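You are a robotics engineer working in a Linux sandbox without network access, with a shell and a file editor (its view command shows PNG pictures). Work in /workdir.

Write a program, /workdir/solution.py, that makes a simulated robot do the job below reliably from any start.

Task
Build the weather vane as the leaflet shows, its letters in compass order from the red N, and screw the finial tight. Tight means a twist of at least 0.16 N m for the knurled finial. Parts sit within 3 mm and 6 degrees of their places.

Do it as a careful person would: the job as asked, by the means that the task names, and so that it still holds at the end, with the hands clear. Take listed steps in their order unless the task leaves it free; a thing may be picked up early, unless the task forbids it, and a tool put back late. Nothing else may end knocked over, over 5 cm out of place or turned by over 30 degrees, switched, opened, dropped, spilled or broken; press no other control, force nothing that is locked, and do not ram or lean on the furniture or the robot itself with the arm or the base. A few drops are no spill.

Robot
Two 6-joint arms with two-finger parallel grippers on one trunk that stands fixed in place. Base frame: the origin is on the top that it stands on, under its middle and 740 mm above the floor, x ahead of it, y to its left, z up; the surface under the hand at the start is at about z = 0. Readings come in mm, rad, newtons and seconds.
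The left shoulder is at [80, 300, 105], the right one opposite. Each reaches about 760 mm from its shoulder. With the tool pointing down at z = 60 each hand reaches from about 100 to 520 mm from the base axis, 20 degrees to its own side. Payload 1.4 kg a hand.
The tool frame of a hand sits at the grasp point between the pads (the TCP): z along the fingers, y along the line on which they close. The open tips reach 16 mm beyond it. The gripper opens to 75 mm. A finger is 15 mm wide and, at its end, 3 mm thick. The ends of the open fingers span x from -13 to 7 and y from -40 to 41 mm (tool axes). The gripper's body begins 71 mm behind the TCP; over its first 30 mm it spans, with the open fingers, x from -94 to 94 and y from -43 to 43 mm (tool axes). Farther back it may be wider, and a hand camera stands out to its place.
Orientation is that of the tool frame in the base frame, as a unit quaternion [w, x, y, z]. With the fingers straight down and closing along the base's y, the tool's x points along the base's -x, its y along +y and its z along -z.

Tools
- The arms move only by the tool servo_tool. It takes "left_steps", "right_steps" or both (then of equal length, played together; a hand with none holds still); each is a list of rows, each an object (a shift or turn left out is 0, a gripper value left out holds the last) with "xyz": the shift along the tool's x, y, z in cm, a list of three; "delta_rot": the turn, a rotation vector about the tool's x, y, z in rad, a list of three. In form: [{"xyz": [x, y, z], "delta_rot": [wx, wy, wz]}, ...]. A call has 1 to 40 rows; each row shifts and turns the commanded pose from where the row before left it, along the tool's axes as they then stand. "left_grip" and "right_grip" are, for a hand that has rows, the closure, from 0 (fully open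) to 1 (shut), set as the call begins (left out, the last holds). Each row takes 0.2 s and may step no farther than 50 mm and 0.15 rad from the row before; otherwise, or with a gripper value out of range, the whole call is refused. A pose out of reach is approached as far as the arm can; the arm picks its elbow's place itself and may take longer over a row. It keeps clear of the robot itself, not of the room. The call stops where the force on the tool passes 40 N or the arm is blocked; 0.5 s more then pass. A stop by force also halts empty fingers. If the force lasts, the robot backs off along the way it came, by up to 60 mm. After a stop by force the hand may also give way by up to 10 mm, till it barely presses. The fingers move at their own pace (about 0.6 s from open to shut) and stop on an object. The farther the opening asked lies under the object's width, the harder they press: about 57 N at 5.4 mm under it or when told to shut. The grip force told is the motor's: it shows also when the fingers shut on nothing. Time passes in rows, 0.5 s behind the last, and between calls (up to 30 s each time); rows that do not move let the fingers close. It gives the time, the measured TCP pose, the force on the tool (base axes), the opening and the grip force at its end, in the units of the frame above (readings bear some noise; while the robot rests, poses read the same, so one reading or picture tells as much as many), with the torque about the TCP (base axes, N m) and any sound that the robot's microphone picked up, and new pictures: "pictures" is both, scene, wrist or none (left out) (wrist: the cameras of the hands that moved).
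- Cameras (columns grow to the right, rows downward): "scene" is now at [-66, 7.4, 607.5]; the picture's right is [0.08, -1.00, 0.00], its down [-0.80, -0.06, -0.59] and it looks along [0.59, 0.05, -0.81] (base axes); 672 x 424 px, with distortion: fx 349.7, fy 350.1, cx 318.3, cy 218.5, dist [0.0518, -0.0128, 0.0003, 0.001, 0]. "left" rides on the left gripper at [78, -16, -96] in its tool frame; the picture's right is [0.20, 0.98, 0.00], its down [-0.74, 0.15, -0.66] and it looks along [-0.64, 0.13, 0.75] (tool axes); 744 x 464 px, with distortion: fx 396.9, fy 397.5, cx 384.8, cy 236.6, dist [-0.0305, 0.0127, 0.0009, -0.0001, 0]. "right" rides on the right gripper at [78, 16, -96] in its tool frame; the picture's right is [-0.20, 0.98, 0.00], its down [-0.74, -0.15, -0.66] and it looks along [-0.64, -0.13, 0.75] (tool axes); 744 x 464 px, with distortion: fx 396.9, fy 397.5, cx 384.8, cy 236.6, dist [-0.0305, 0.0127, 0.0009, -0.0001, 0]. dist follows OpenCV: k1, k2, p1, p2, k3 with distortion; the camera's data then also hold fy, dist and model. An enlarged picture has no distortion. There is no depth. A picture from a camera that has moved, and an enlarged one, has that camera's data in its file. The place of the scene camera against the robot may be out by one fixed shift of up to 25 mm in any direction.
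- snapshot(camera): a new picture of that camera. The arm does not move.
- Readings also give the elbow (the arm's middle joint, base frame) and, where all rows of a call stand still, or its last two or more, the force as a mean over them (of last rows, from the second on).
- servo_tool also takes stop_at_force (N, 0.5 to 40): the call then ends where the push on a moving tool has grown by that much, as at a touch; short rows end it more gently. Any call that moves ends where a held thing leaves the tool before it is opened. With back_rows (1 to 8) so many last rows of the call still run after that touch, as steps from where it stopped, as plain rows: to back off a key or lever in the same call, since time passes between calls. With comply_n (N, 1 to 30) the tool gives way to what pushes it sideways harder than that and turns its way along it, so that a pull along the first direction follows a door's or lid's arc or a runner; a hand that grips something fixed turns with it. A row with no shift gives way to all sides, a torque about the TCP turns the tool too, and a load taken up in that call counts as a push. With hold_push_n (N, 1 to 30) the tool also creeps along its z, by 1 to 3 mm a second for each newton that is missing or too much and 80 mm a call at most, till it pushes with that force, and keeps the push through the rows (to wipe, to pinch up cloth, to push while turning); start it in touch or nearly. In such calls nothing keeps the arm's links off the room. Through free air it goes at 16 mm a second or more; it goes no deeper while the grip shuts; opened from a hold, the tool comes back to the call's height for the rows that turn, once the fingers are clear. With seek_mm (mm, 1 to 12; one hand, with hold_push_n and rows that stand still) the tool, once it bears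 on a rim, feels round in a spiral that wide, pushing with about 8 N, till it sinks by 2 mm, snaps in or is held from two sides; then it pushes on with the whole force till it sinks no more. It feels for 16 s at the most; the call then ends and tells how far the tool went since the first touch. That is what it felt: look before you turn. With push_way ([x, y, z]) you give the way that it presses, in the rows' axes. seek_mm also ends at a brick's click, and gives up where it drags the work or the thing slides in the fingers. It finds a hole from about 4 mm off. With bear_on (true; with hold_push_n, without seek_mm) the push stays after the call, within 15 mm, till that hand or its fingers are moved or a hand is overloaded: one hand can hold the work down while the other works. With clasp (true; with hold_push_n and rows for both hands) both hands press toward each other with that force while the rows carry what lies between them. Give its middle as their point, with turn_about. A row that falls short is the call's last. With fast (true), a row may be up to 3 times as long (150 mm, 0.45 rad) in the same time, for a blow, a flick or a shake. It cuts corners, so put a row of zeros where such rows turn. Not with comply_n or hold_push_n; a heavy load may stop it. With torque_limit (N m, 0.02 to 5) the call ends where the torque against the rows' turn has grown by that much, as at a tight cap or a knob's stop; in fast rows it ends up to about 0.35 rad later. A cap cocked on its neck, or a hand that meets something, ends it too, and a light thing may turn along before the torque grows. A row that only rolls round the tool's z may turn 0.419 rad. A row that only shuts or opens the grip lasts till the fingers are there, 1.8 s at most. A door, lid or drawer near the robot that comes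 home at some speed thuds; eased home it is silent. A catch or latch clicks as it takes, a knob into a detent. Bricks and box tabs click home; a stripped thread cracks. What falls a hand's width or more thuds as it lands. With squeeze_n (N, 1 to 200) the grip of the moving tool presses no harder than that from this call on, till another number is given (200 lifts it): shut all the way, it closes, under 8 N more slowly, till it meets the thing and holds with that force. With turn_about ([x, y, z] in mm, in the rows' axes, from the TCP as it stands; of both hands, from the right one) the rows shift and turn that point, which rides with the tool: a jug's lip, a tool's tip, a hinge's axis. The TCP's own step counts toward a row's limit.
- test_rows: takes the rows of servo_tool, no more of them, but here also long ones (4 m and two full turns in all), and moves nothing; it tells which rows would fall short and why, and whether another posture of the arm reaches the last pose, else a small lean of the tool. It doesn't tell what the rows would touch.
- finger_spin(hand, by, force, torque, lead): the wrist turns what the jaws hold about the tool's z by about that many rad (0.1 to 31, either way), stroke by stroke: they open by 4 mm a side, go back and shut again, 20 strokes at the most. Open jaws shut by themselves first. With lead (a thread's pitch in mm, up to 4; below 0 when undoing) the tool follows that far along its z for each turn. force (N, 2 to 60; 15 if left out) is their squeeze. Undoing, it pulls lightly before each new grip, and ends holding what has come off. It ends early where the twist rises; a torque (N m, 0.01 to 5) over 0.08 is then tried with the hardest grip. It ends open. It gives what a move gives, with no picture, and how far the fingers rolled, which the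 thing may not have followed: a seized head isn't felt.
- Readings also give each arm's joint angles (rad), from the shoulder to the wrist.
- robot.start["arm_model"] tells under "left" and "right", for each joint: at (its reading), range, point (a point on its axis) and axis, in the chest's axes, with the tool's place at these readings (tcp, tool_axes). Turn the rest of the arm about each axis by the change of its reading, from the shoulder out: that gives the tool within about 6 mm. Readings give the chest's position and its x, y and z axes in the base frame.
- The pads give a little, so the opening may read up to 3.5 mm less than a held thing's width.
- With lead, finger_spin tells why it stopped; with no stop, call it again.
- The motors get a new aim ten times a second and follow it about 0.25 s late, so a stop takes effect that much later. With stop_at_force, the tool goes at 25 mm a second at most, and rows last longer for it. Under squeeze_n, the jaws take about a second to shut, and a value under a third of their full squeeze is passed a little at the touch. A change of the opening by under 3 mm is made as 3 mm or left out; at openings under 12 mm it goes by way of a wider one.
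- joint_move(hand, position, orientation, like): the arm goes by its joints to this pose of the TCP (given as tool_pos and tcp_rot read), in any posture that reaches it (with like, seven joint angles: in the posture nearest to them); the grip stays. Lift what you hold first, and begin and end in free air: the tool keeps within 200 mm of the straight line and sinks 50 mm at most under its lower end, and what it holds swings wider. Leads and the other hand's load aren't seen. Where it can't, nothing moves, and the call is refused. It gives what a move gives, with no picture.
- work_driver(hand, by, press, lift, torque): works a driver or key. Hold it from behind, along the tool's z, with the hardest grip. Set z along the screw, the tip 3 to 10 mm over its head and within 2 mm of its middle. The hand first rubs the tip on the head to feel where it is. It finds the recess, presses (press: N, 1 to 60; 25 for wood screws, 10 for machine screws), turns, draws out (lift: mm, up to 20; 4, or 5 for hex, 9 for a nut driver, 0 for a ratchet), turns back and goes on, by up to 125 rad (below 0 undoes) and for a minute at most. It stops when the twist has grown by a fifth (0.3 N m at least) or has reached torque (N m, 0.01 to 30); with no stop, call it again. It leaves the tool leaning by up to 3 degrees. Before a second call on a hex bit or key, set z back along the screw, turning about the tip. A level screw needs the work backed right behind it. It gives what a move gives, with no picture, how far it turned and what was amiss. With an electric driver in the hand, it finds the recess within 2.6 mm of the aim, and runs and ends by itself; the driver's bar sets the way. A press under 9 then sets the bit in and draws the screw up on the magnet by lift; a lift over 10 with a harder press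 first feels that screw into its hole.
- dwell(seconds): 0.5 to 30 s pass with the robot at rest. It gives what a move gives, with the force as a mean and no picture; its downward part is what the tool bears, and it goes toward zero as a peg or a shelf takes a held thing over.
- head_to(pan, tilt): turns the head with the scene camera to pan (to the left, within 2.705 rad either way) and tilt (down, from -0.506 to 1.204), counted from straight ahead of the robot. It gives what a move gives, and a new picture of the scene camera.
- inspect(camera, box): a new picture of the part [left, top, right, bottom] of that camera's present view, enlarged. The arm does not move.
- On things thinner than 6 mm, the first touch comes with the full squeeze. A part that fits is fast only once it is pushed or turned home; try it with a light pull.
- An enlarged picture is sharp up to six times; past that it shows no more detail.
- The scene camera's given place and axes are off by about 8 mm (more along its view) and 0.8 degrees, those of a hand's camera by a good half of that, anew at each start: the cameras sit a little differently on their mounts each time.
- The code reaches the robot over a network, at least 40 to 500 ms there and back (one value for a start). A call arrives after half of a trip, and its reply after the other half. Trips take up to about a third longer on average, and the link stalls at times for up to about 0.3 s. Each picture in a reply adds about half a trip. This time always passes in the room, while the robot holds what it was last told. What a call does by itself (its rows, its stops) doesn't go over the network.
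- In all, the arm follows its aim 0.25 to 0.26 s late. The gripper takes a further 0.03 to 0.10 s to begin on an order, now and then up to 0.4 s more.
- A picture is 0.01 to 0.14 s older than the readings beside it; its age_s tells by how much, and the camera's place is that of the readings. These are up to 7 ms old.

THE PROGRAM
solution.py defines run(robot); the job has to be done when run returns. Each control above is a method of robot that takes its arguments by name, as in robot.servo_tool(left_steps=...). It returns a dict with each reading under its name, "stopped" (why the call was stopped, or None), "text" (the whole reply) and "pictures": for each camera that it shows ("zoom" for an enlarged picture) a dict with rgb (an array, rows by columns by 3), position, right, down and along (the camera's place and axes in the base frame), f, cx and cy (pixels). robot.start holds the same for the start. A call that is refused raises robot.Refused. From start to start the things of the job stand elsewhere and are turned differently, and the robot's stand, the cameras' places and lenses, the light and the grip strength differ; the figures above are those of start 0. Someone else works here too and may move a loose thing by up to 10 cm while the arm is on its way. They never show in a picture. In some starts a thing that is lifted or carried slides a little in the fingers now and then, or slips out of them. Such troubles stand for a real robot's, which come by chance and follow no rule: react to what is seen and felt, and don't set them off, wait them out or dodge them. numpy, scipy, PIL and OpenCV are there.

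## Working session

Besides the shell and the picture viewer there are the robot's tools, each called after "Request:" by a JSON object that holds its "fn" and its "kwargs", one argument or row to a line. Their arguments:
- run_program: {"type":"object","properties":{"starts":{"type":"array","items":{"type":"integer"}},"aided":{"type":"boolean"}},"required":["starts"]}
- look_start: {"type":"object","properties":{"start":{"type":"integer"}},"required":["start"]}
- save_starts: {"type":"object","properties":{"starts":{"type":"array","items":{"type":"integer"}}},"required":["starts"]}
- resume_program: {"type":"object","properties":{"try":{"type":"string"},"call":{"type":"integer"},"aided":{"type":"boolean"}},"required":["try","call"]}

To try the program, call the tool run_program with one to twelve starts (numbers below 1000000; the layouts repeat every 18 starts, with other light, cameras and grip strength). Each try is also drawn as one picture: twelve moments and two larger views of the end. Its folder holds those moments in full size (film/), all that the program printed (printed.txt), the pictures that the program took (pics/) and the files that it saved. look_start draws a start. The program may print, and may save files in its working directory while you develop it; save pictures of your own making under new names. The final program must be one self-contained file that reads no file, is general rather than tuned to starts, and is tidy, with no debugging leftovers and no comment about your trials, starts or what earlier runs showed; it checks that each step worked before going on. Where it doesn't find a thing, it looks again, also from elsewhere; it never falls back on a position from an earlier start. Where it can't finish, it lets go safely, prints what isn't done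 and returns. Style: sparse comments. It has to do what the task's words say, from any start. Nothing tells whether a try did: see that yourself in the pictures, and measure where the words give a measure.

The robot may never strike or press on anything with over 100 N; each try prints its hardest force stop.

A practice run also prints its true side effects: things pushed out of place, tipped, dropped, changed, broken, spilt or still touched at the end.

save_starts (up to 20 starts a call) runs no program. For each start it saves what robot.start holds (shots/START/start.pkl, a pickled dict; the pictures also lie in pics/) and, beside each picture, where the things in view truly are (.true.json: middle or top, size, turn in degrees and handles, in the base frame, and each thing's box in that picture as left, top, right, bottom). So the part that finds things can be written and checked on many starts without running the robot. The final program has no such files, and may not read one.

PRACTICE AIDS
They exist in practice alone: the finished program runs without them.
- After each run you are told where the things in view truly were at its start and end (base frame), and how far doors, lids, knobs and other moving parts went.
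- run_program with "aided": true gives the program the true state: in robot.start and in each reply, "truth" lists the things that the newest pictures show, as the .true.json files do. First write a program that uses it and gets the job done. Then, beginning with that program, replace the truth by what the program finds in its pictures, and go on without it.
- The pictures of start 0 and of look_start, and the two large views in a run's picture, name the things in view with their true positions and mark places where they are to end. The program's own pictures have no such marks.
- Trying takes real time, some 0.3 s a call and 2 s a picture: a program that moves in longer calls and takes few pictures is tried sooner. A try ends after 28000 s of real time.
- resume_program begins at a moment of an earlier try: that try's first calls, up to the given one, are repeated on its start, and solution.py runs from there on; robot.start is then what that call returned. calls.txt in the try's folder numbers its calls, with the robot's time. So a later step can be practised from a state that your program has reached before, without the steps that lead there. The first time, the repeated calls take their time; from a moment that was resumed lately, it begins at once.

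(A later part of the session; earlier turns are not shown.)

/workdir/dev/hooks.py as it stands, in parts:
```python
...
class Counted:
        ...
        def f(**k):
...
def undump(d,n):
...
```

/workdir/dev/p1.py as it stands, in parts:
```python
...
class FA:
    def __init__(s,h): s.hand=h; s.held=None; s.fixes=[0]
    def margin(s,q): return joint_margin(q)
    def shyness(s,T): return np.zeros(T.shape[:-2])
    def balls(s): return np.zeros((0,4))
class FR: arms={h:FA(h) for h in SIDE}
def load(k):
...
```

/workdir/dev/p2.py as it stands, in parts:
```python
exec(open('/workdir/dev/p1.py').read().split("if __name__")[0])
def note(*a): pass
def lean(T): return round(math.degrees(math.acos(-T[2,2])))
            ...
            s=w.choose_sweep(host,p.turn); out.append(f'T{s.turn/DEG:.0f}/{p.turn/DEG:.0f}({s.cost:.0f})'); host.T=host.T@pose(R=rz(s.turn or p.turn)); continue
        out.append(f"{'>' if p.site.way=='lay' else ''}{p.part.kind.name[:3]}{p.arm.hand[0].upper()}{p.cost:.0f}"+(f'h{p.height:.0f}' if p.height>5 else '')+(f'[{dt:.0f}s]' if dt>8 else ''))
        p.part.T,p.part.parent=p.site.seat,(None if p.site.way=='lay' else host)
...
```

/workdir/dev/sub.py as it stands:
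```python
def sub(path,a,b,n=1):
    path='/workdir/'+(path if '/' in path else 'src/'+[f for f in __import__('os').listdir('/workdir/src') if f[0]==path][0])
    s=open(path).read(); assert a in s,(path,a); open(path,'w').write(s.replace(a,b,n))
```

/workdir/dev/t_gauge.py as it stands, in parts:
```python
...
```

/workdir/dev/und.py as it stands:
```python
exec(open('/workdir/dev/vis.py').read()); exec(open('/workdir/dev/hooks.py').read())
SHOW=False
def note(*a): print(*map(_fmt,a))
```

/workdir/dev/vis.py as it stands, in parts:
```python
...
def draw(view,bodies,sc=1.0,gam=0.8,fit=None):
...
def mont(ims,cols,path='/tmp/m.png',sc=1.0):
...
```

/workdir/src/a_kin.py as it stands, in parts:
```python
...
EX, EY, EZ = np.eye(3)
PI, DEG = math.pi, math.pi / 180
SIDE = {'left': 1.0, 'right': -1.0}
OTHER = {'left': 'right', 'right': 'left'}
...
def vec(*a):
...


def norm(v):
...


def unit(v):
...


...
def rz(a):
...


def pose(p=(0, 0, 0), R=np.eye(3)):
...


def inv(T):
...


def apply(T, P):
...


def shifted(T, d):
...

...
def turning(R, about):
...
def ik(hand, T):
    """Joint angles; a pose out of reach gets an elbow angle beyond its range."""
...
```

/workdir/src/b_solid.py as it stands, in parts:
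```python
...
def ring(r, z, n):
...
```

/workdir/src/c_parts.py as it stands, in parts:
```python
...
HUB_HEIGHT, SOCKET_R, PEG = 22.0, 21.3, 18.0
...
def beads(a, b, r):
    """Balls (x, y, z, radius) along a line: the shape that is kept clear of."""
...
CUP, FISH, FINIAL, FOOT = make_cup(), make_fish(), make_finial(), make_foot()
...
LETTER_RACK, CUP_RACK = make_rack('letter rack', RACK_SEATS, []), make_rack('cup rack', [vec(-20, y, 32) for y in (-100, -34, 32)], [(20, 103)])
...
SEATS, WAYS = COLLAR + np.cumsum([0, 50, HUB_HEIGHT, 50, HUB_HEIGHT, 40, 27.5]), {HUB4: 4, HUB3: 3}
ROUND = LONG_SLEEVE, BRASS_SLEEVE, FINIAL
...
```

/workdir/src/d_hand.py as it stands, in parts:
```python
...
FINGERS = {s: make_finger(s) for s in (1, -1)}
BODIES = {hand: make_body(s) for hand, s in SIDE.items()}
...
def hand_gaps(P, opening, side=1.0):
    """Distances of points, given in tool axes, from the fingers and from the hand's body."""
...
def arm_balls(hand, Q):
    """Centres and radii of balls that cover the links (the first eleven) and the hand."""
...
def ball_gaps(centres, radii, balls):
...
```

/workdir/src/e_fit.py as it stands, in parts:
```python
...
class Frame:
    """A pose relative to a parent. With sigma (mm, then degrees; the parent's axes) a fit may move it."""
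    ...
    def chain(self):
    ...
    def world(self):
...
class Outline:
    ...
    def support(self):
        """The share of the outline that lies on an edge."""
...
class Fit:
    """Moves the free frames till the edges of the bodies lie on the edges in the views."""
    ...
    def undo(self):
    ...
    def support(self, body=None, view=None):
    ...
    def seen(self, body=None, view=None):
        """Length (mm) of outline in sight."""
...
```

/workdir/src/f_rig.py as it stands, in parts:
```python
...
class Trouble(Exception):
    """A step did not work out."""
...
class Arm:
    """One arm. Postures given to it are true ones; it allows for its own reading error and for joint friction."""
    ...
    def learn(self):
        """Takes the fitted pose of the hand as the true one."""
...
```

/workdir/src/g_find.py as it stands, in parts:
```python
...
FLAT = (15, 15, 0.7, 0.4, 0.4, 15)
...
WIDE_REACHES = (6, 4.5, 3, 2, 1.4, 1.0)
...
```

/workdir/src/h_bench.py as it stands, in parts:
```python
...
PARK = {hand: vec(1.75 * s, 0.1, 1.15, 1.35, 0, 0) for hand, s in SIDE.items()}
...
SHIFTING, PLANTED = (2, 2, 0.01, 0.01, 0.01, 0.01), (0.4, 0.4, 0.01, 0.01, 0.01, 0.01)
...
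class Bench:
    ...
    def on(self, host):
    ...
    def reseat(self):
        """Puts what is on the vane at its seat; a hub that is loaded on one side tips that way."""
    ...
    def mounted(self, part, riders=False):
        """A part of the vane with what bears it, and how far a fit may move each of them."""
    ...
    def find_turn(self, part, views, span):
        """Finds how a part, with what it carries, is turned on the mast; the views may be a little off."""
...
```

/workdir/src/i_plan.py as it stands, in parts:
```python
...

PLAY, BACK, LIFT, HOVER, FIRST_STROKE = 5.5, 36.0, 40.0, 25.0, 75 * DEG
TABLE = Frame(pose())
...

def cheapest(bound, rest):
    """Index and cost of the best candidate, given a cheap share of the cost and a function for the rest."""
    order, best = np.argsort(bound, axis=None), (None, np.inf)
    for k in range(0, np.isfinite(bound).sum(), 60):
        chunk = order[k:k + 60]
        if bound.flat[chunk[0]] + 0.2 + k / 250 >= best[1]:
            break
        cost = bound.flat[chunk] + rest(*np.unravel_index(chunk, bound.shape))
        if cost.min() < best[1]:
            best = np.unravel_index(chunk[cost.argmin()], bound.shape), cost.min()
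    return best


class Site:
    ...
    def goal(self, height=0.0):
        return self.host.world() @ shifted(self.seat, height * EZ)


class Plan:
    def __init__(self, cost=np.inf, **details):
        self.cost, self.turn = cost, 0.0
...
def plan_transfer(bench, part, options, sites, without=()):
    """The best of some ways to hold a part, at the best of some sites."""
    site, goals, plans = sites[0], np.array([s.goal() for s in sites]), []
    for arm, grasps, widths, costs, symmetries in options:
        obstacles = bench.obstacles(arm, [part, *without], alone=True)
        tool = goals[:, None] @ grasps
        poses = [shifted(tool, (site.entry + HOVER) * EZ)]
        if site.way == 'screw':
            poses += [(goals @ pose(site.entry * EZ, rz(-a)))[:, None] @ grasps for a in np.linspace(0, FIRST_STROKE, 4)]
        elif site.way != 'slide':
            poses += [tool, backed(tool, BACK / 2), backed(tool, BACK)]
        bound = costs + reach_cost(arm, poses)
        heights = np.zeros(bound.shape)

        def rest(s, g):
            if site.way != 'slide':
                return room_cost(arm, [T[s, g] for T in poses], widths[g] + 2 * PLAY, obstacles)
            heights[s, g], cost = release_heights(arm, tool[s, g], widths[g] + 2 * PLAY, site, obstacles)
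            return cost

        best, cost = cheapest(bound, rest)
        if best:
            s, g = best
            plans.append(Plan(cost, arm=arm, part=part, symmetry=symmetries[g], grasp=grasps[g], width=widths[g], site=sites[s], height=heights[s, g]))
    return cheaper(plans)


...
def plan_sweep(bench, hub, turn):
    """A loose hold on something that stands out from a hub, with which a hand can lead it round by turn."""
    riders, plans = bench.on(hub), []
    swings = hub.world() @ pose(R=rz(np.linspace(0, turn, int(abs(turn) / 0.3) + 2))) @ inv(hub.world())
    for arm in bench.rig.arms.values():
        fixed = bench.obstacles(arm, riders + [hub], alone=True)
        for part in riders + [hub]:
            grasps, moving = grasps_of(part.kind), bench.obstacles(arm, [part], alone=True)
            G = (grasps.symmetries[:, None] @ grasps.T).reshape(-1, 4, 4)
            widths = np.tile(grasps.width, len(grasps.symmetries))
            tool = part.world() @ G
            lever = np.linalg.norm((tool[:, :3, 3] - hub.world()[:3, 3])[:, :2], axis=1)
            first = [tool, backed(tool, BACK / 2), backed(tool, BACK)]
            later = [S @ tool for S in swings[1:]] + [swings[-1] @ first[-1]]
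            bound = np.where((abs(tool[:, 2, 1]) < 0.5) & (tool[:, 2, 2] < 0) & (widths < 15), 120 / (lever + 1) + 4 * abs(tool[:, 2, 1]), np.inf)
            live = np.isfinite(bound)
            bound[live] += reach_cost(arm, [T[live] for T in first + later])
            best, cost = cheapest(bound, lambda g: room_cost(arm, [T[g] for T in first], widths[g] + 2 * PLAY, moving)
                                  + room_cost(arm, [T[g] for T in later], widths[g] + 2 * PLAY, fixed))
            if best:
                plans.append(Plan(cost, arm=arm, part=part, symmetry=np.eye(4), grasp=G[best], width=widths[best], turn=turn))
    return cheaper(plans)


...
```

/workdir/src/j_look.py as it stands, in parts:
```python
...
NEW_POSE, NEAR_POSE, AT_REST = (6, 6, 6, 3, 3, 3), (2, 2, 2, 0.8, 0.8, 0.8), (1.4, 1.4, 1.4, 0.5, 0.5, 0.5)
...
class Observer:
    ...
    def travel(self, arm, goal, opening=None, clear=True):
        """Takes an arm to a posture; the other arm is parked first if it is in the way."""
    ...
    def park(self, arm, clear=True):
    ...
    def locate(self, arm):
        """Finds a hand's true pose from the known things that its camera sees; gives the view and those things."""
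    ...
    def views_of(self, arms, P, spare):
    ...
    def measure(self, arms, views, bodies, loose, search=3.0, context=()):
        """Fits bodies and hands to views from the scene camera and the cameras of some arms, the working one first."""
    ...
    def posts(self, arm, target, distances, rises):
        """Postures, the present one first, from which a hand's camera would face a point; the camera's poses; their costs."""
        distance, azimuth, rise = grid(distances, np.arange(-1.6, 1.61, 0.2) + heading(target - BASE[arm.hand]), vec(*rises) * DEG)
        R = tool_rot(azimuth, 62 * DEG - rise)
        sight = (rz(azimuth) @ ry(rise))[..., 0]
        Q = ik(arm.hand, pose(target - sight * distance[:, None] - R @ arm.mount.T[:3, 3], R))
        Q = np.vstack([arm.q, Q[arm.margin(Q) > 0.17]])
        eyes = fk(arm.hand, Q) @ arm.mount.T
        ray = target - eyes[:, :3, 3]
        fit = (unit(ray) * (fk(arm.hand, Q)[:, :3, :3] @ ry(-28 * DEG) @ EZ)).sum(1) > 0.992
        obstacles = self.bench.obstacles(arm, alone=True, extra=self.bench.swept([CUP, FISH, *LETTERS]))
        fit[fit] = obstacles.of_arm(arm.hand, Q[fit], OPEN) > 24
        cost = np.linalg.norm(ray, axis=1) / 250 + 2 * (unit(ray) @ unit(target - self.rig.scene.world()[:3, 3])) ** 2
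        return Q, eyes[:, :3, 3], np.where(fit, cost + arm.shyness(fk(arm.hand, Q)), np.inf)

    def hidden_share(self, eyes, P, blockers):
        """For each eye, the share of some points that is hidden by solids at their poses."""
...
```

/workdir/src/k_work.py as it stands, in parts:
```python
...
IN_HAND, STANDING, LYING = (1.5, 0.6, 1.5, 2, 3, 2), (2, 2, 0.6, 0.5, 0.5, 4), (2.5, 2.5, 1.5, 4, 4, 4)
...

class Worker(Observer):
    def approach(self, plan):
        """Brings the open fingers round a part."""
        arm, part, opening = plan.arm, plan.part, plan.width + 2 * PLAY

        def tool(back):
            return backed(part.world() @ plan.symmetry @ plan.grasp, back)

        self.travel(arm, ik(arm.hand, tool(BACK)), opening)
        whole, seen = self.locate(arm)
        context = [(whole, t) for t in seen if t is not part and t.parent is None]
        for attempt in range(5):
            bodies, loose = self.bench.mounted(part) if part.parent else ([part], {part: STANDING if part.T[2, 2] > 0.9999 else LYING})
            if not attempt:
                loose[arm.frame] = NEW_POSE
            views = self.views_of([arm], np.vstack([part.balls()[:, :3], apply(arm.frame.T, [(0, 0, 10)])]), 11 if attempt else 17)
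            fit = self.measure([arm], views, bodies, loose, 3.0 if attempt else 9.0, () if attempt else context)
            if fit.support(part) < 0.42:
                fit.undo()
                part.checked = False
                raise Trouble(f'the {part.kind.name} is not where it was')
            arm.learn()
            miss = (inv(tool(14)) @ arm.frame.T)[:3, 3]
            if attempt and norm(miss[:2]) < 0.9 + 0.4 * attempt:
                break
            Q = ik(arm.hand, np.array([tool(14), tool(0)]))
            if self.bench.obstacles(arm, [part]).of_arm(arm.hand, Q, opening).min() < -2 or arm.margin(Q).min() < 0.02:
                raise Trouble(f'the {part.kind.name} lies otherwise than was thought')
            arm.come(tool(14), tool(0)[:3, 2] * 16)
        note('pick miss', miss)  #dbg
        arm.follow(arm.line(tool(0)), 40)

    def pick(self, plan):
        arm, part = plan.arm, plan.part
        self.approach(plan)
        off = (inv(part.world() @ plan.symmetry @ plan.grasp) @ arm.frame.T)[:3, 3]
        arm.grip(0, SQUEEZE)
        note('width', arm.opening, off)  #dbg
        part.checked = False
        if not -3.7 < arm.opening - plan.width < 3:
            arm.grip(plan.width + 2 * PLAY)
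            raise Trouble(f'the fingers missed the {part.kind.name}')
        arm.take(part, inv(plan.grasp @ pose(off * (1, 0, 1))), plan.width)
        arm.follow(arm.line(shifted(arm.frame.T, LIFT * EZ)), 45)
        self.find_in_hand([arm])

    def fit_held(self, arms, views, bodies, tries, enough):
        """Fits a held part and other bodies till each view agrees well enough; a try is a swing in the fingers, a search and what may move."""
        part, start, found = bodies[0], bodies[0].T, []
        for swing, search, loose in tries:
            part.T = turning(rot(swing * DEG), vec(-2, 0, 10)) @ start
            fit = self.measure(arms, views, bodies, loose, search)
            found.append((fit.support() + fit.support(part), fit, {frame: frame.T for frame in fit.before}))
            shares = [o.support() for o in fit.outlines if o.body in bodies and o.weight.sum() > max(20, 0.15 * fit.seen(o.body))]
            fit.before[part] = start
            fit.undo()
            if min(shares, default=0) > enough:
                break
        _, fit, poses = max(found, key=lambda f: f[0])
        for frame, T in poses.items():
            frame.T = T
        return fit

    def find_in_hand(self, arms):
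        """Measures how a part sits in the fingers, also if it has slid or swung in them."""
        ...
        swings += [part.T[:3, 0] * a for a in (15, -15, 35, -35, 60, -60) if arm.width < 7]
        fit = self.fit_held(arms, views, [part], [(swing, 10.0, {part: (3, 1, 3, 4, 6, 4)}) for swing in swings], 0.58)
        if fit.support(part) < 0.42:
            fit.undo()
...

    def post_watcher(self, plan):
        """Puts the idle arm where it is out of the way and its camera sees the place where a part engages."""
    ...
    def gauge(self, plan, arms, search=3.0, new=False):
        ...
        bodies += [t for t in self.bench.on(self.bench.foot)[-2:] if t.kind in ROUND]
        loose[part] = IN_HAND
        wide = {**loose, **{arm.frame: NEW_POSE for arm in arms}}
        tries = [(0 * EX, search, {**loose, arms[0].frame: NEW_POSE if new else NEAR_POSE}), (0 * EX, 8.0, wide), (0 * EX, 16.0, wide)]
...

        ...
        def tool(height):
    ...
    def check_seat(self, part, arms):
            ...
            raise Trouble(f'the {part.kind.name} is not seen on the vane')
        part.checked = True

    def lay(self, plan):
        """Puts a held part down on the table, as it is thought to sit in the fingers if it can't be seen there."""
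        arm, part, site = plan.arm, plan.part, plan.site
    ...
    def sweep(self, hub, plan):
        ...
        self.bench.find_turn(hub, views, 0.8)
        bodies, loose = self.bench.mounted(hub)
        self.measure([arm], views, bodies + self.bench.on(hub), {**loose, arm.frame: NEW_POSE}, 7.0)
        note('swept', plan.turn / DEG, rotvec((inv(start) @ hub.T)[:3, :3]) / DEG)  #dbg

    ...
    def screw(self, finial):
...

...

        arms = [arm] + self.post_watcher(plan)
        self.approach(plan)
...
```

View /tmp/m.png

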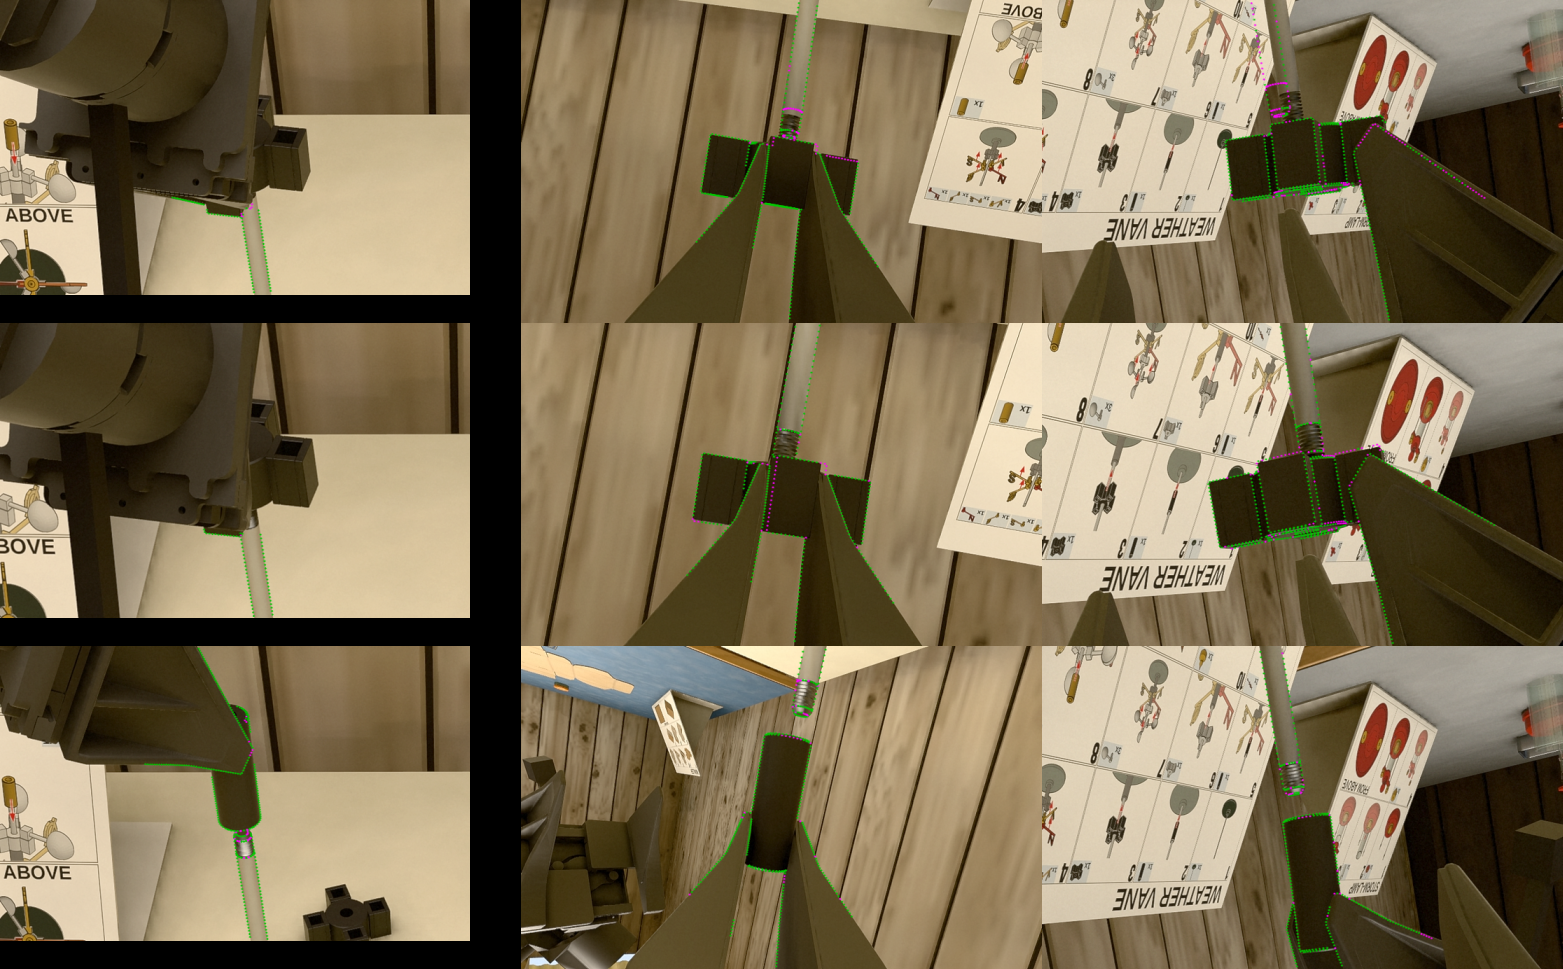

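```bash
cd /workdir; cat > /tmp/e.py <<'EOF'
exec(open('/workdir/dev/sub.py').read())
sub('k','''            found.append((fit.support() + fit.support(part), fit, {frame: frame.T for frame in fit.before}))
            shares = [o.support() for o in fit.outlines if o.body in bodies and o.weight.sum() > max(20, 0.15 * fit.seen(o.body))]
            fit.before[part] = start
            fit.undo()
            if min(shares, default=0) > enough:
''','''            least = min([o.support() for o in fit.outlines if o.body in bodies and o.weight.sum() > max(20, 0.15 * fit.seen(o.body))], default=0)
            found.append((fit.support() + fit.support(part) + least, fit, {frame: frame.T for frame in fit.before}))
            fit.before[part] = start
            fit.undo()
            if least > enough:
''')
s=open('src/k_work.py').read()
a=s.index('    def post_watcher('); b=s.index('        loose[part] = IN_HAND')
s=s[:a]+'''    def watch_post(self, plan, arm):
        """A posture in which the idle arm is out of the way and its camera sees the place where a part engages."""
        worker, site, mouth = plan.arm, plan.site, plan.site.mouth()
        pick, hover = plan.part.world() @ plan.symmetry @ plan.grasp, site.goal(site.entry) @ plan.grasp
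        poses = [pick, shifted(pick, 90 * EZ), shifted(hover, 40 * EZ), site.goal(plan.height) @ plan.grasp]
        poses += [turning(rz(-a), mouth) @ hover for a in np.linspace(0, plan.turn or FIRST_STROKE, 5) if site.way == 'screw']
        work = ik(worker.hand, np.array(poses))
        work = np.vstack([work, np.linspace(work[1], work[2], 6)])
        Q, eyes, cost = self.posts(arm, mouth, (190, 230, 280, 340, 400, 470), (-4, 8, 20, 32, 45))
        centres, radii = arm_balls(arm.hand, Q)
        room = ball_gaps(centres, radii, worker.balls(work)).min(1)
        lines = np.vstack([beads(P, self.rig.scene.world()[:3, 3], 22) for P in (mouth, pick[:3, 3])])
        cost += np.where(room > 30, 30 * np.exp(-abs(room) / 25), np.inf) + 3 * (ball_gaps(centres, radii, lines).min(1) < 0)
        cost += 2 * (unit(mouth - eyes) @ unit(mouth - (hover @ worker.mount.T)[:3, 3])) ** 2
        cost[0] -= 1.0
        blockers = [(BODIES[worker.hand], hover)] + [(f, hover @ pose(s * plan.width / 2 * EY)) for s, f in FINGERS.items()]
        blockers += [(t.solid, t.world()) for t in self.bench.things if t.parent and t is not plan.part and site.way == 'peg' and t is not site.host]
        live = np.argsort(cost)[:min(60, np.isfinite(cost).sum())]
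        cost[live] += 8 * self.hidden_share(eyes[live], mouth + np.vstack([ring(6, z, 4) for z in (-6, 1, 8, 16)]), blockers)
        note('post', arm.hand, len(live), cost[live].min() if len(live) else '')  #dbg
        return Q[live[cost[live].argmin()]] if len(live) else None

    def post_watcher(self, plan):
        """Sends the idle arm to watch, if it can; gives the arms whose cameras see the site."""
        arm = self.arms[OTHER[plan.arm.hand]]
        q = None if arm.held else self.watch_post(plan, arm)
        if q is None:
            self.park(arm)
            return [plan.arm]
        if norm(q - arm.q) > 1e-6:
            self.travel(arm, q)
            self.locate(arm)
            views = self.views_of([arm], plan.site.mouth() + np.vstack([ring(25, z, 4) for z in (-80, 20)]), 15)
            bodies, loose = self.site_bodies(plan.site, views)
            fit = self.measure([arm], views, bodies, {**loose, arm.frame: NEW_POSE}, 16.0)
            if fit.support(view=views[1]) < 0.6:
                fit.undo()
            arm.learn()
        return [plan.arm, arm]

    def site_bodies(self, site, views=None):
        """The things that mark a site, and how far a fit may move them; with views, a hub's turn is looked for anew."""
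        if views and site.way == 'peg':
            self.bench.find_turn(site.host, views, 0.5)
        bodies, loose = self.bench.mounted(site.host)
        return bodies + [t for t in self.bench.on(self.bench.foot)[-2:] if t.kind in ROUND and t.kind is not FINIAL], loose

    def gauge(self, plan, arms, search=3.0, new=False):
        """Measures a held part against its site: how far its leading end is from the seat, and how it is turned."""
        part, site = plan.part, plan.site
        tip = vec(0, 0, -PEG * (site.way == 'peg'))
        views = self.views_of(arms, apply(part.world(), tip) + np.vstack([ring(20, z, 4) for z in (-30, 45)]), 8 + search)
        bodies, loose = self.site_bodies(site, new and views)
'''+s[b:]
open('src/k_work.py','w').write(s)
sub('k','wide = {**loose, **{arm.frame: NEW_POSE for arm in arms}}','wide = {**loose, self.bench.foot: SHIFTING, **{arm.frame: NEW_POSE for arm in arms}}')
sub('k','arms = [arm] + self.post_watcher(plan)','arms = self.post_watcher(plan)')
sub('l','[arm] + self.post_watcher(plan)','self.post_watcher(plan)')
sub('i','''        return self.host.world() @ shifted(self.seat, height * EZ)
''','''        return self.host.world() @ shifted(self.seat, height * EZ)

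    def mouth(self):
        return self.goal(self.entry * (self.way != 'peg'))[:3, 3]
''')
sub('i','''def cheapest(''','''def sight_cost(arm, poses, opening, mouths, eye):
    """For each site and grasp, what it costs that the hand hides the site from an eye."""
    P = mouths[:, None] + unit(eye - mouths)[:, None] * np.arange(12, 230, 18)[:, None]
    local = (P[:, None] - poses[..., None, :3, 3]) @ poses[..., :3, :3]
    return 2.0 * np.clip(1 - np.min(hand_gaps(local, opening[:, None], SIDE[arm.hand]), (0, 3)) / 10, 0, 1)


def cheapest(''')
sub('i','''        heights = np.zeros(bound.shape)
''','''        if site.way != 'lay':
            bound += sight_cost(arm, shifted(tool, site.entry * EZ), widths, np.array([s.mouth() for s in sites]), bench.rig.scene.world()[:3, 3])
        heights = np.zeros(bound.shape)
''')
sub('j','np.arange(-1.6, 1.61, 0.2)','np.arange(-2.2, 2.21, 0.2)')
# approach
sub('k','''    def approach(self, plan):
        """Brings the open fingers round a part."""
        arm, part, opening = plan.arm, plan.part, plan.width + 2 * PLAY
''','''    def approach(self, plan, play=PLAY):
        """Brings the open fingers round a part."""
        arm, part, opening = plan.arm, plan.part, plan.width + 2 * play
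''')
sub('k','''            bodies, loose = self.bench.mounted(part) if part.parent else ([part], {part: STANDING if part.T[2, 2] > 0.9999 else LYING})
            if not attempt:
                loose[arm.frame] = NEW_POSE
            views = self.views_of([arm], np.vstack([part.balls()[:, :3], apply(arm.frame.T, [(0, 0, 10)])]), 11 if attempt else 17)
            fit = self.measure([arm], views, bodies, loose, 3.0 if attempt else 9.0, () if attempt else context)
            if fit.support(part) < 0.42:
                fit.undo()
                part.checked = False
                raise Trouble(f'the {part.kind.name} is not where it was')
            arm.learn()
            miss = (inv(tool(14)) @ arm.frame.T)[:3, 3]
            if attempt and norm(miss[:2]) < 0.9 + 0.4 * attempt:
''','''            self.find_part(arm, part, None if attempt else context)
            miss = (inv(tool(14)) @ arm.frame.T)[:3, 3]
            if attempt and norm(miss[:2]) < 0.9 + 0.4 * attempt + (play - PLAY) / 3:
''')
sub('k','''class Worker(Observer):
''','''class Worker(Observer):
    def find_part(self, arm, part, context=None):
        """Measures a hand against a part that it is about to take; a context comes with a hand that has only just arrived."""
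        bench, new = self.bench, context is not None
        hub = [t for t in part.chain() if t.kind in WAYS and t.parent]
        P = np.vstack([t.balls()[:, :3] for t in [part] + hub] + [apply(arm.frame.T, [(0, 0, 10)])])
        views = self.views_of([arm], P, 22 if new else 11)
        if hub and new:
            bench.find_turn(hub[0], views, 0.5)
        bodies, loose = bench.mounted(part, True) if part.parent else ([part], {part: STANDING if part.T[2, 2] > 0.9999 else LYING})
        tries = [(0 * EX, search, {**loose, arm.frame: NEW_POSE if search > 3 else NEAR_POSE}) for search in (3.0, 9.0, 20.0)[new:]]
        fit = self.best_fit([arm], views, bodies, tries, 0.6, context or ())
        if fit.support(None if hub else part) < 0.42:
            fit.undo()
            part.checked = bool(hub)
            raise Trouble(f'the {part.kind.name} is not where it was')
        arm.learn()
        bench.reseat()

''')
sub('k','''    def fit_held(self, arms, views, bodies, tries, enough):
        """Fits a held part and other bodies till each view agrees well enough; a try is a swing in the fingers, a search and what may move."""''',
'''    def best_fit(self, arms, views, bodies, tries, enough, context=()):
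        """Fits bodies till each view agrees well enough; a try is a swing of the first in the fingers, a search and what may move."""''')
sub('k','fit = self.measure(arms, views, bodies, loose, search)\n            least','fit = self.measure(arms, views, bodies, loose, search, context)\n            least')
sub('k','self.fit_held(','self.best_fit(',9)
sub('k','''        self.approach(plan)
        slack = math.copysign(PLAY / norm''','''        self.approach(plan, LEAD_PLAY)
        slack = math.copysign(LEAD_PLAY / norm''')
sub('k','''        bodies, loose = self.bench.mounted(hub)
        self.measure([arm], views, bodies + self.bench.on(hub), {**loose, arm.frame: NEW_POSE}, 7.0)
''','''        bodies, loose = self.bench.mounted(hub, True)
        self.measure([arm], views, bodies, {**loose, arm.frame: NEW_POSE}, 7.0)
        self.bench.reseat()
''')
sub('i','PLAY, BACK, LIFT, HOVER, FIRST_STROKE = 5.5, 36.0','PLAY, LEAD_PLAY, BACK, LIFT, HOVER, FIRST_STROKE = 5.5, 7.5, 36.0')
sub('i','widths[g] + 2 * PLAY, moving)','widths[g] + 2 * LEAD_PLAY, moving)')
sub('i','widths[g] + 2 * PLAY, fixed)','widths[g] + 2 * LEAD_PLAY, fixed)')
sub('k','''        part.checked = True

    def lay''','''        part.checked = True
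        self.bench.reseat()

    def lay''')
sub('j','''                self.locate(arm)
        self.park(arm)
''','''                view, seen = self.locate(arm)
                if seen and thing.kind is CUP_RACK:
                    self.check_rack(arm, view, thing, seen)
        self.park(arm)

    def check_rack(self, arm, view, rack, seen):
        """Finds which way round the cup rack stands."""
        start, found = rack.T, []
        for turn in (0, PI):
            rack.T = start @ pose(R=rz(turn))
            fit = Fit([view, self.bench.sight.view], list({rack, *seen}), 0, WIDE_REACHES, 300, others=self.bench.things, loose={rack: FLAT, arm.frame: NEW_POSE})
            found.append((fit.support(rack), rack.T, arm.frame.T))
            fit.undo()
        note('rack', [f[0] for f in found])  #dbg
        _, rack.T, arm.frame.T = max(found, key=lambda f: f[0])
        arm.learn()
''')
sub('dev/p1.py',"class FR: arms={h:FA(h) for h in SIDE}","class FR: arms={h:FA(h) for h in SIDE}; scene=Frame(pose((-66,7,607)))")
sub('dev/p1.py',"s.fixes=[0]","s.fixes=[0]; s.q=PARK[h]; s.mount=Frame(pose((78,-16*SIDE[h],-96)))")
sub('dev/p1.py',"    def balls(s): return np.zeros((0,4))","    balls=Arm.balls")
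sub('dev/p2.py',"def note(*a): pass","POST=[0]\ndef note(*a):\n    if a[0]=='post': POST[0]=f'w{a[3]:.0f}' if a[2] else 'wNONE'")
sub('dev/p2.py',"        out.append(f\"{'>'","        POST[0]=''\n        if p.site.way!='lay': w.watch_post(p,w.arms[OTHER[p.arm.hand]])\n        out.append(f\"{'>'")
sub('dev/p2.py',"{p.cost:.0f}\"+","{p.cost:.0f}{POST[0]}\"+")
EOF
python /tmp/e.py; python dev/t_gauge.py 026_start0 31n | cut -c1-250; cat dev/par.sh; head -30 dev/s5.py
```

```text
-- 31
measure ((four-w (0.89/25 0.84/147 0.83/317)) (foot (1.00/76 0.78/138 0.40/109)) (long s (0.00/0 0.00/0 0.00/0))) ([-5.09 -2.71 -0.55 3.78] [-0.37 -0.21 2.24 0.49] [0.45 0.02 0 0] [-0.62 -0.24 0.35 2.29])
measure ((four-w (0.93/25 0.85/132 0.70/320)) (foot (0.98/77 0.93/129 0.82/93)) (long s (0.00/0 0.00/0 0.00/0))) ([-0.21 -1.61 -4.84 2.91] [-1.67 6.13 14.7 4.59] [1.39 0.21 0 0] [-0.38 -0.51 0.42 3.57])
off [4.29 1.57 3.6] [0.65 -2.11 -1.15] [0.25 0.15 0.18]
#!/bin/bash
# par.sh script args...: splits args over two processes
s=$1; shift; a=(); b=(); i=0
for x in "$@"; do if ((i++%2)); then b+=($x); else a+=($x); fi; done
cd /workdir; python3 $s "${a[@]}" > /tmp/pa.txt 2>&1 & python3 $s "${b[@]}" > /tmp/pb.txt 2>&1; wait; cat /tmp/pa.txt /tmp/pb.txt
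exec(open('/workdir/dev/vis.py').read())
d=pickle.load(open('runs/012_start18/survey.pkl','rb'))
ims=[]
for hand,w,M,rgb,f,c in d['fing'][:3]:
    H=Frame(pose()); m=Frame(M.copy(),H,sigma=(5,5,5,.4,.4,.4)); fs=[Frame(pose((0,s*w/2,0)),H,solid=FINGERS[s]) for s in (1,-1)]
    v=View(rgb,f,c,m); F=Fit([v],fs,search=10); print(hand,w,F.support(),m.offset()[:3],np.degrees(m.offset()[3:]))
    ims.append(draw(v,fs,gam=0.5))
ims.append(d['full']['pictures']['scene']['rgb'][:,:,::-1])
mont(ims,2)
```

```bash
cd /workdir; grep -l "found{" dev/*.py; cat > dev/t_part.py <<'EOF'
exec(open('/workdir/dev/und.py').read())
run=sys.argv[1]; ims=[]
for n in sys.argv[2:]:
    w,arms,views,bodies,loose,search,context=undump(run,int(n)); part=bodies[0]
    w.views_of=lambda *a:views
    for a in arms: a.learn=lambda:None
    w.bench.reseat=(lambda f=w.bench.reseat,c=[0]:lambda:None if c[0] else f())()
    print('--',n)
    try: w.find_part(arms[0],part,context if search>4 else None)
    except Trouble as e: print(e)
    ims+=[draw(v,[t for t in w.bench.things if t is part or t.parent or t is w.bench.foot]+arms[0].fingers) for v in views]
mont(ims,2)
EOF
python dev/t_part.py 026_start2 123 127 117| cut -c1-330
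```

```text
dev/d10.py
dev/d12.py
dev/d4.py
dev/d7.py
dev/d8.py
dev/d9.py
dev/p1.py
-- 123
turn four-way hub 28.6 282.2 -34.8
measure ((north  (0.27/414 0.41/355)) (four-w (0.82/365 0.46/257)) (foot (0.94/221 0.93/325)) (west l (0.05/129 0.18/310))) ([-0.03 -1.28 -0.8 0.07] [0.28 -0.32 0.07 1.37] [0 -0.08 0.18 1.55] [-0.05 0.16 0 0] [0.09 -0.07 -0.3 3.27])
measure ((north  (0.27/414 0.41/355)) (four-w (0.82/365 0.45/257)) (foot (0.94/221 0.93/325)) (west l (0.06/127 0.17/308))) ([-0.02 -1.28 -0.79 0.07] [0.28 -0.33 0.1 1.37] [0.01 -0.08 0.17 1.55] [-0.05 0.17 0 0] [0.09 -0.02 -0.43 2.96])
-- 127
turn four-way hub -1.15 247.6 -4.88
measure ((west l (0.00/0 0.41/264)) (four-w (0.00/0 0.87/151)) (foot (0.39/10 0.95/243)) (north  (0.00/0 0.85/222))) ([0.16 1.72 -0.19 0.33] [0.06 0.01 -0.13 1.01] [-0.25 0.14 -0.22 1.36] [-0.41 0.3 0 0] [-0.1 -0.14 -0.33 0.77])
measure ((west l (0.00/0 0.65/248)) (four-w (0.00/0 0.87/149)) (foot (0.37/10 0.95/243)) (north  (0.00/0 0.84/217))) ([0.14 1.7 -0.24 0.31] [-0 -0.01 -0.1 3.8] [-0.29 0.22 -0.16 1.24] [-0.41 0.33 0 0] [-0.11 -0.2 -0.43 0.95])Traceback (most recent call last):
  File "/workdir/dev/t_part.py", line 4, in <module>
    w,arms,views,bodies,loose,search,context=undump(run,int(n)); part=bodies[0]
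                                             ~~~~~~^^^^^^^^^^^^
  File "<string>", line 86, in undump
FileNotFoundError: [Errno 2] No such file or directory: '/workdir/runs/026_start2/m/117.pkl'
```

```bash
cd /workdir && wc -l src/* && cat build.sh && ls runs | tail -8
```

```text
   171 src/a_kin.py
   114 src/b_solid.py
   163 src/c_parts.py
   193 src/d_hand.py
   250 src/e_fit.py
   243 src/f_rig.py
   333 src/g_find.py
   166 src/h_bench.py
   251 src/i_plan.py
   233 src/j_look.py
   361 src/k_work.py
   220 src/l_build.py
  2698 total
#!/bin/bash
cd /workdir
if [ "$1" = final ]; then cat src/*.py | grep -v '#dbg$' > solution.py; else cat src/*.py dev/hooks.py "$@" > solution.py; fi
024_start4
025_start4
026_start0
026_start2
027_start10
027_start12
027_start16
027_start2
```

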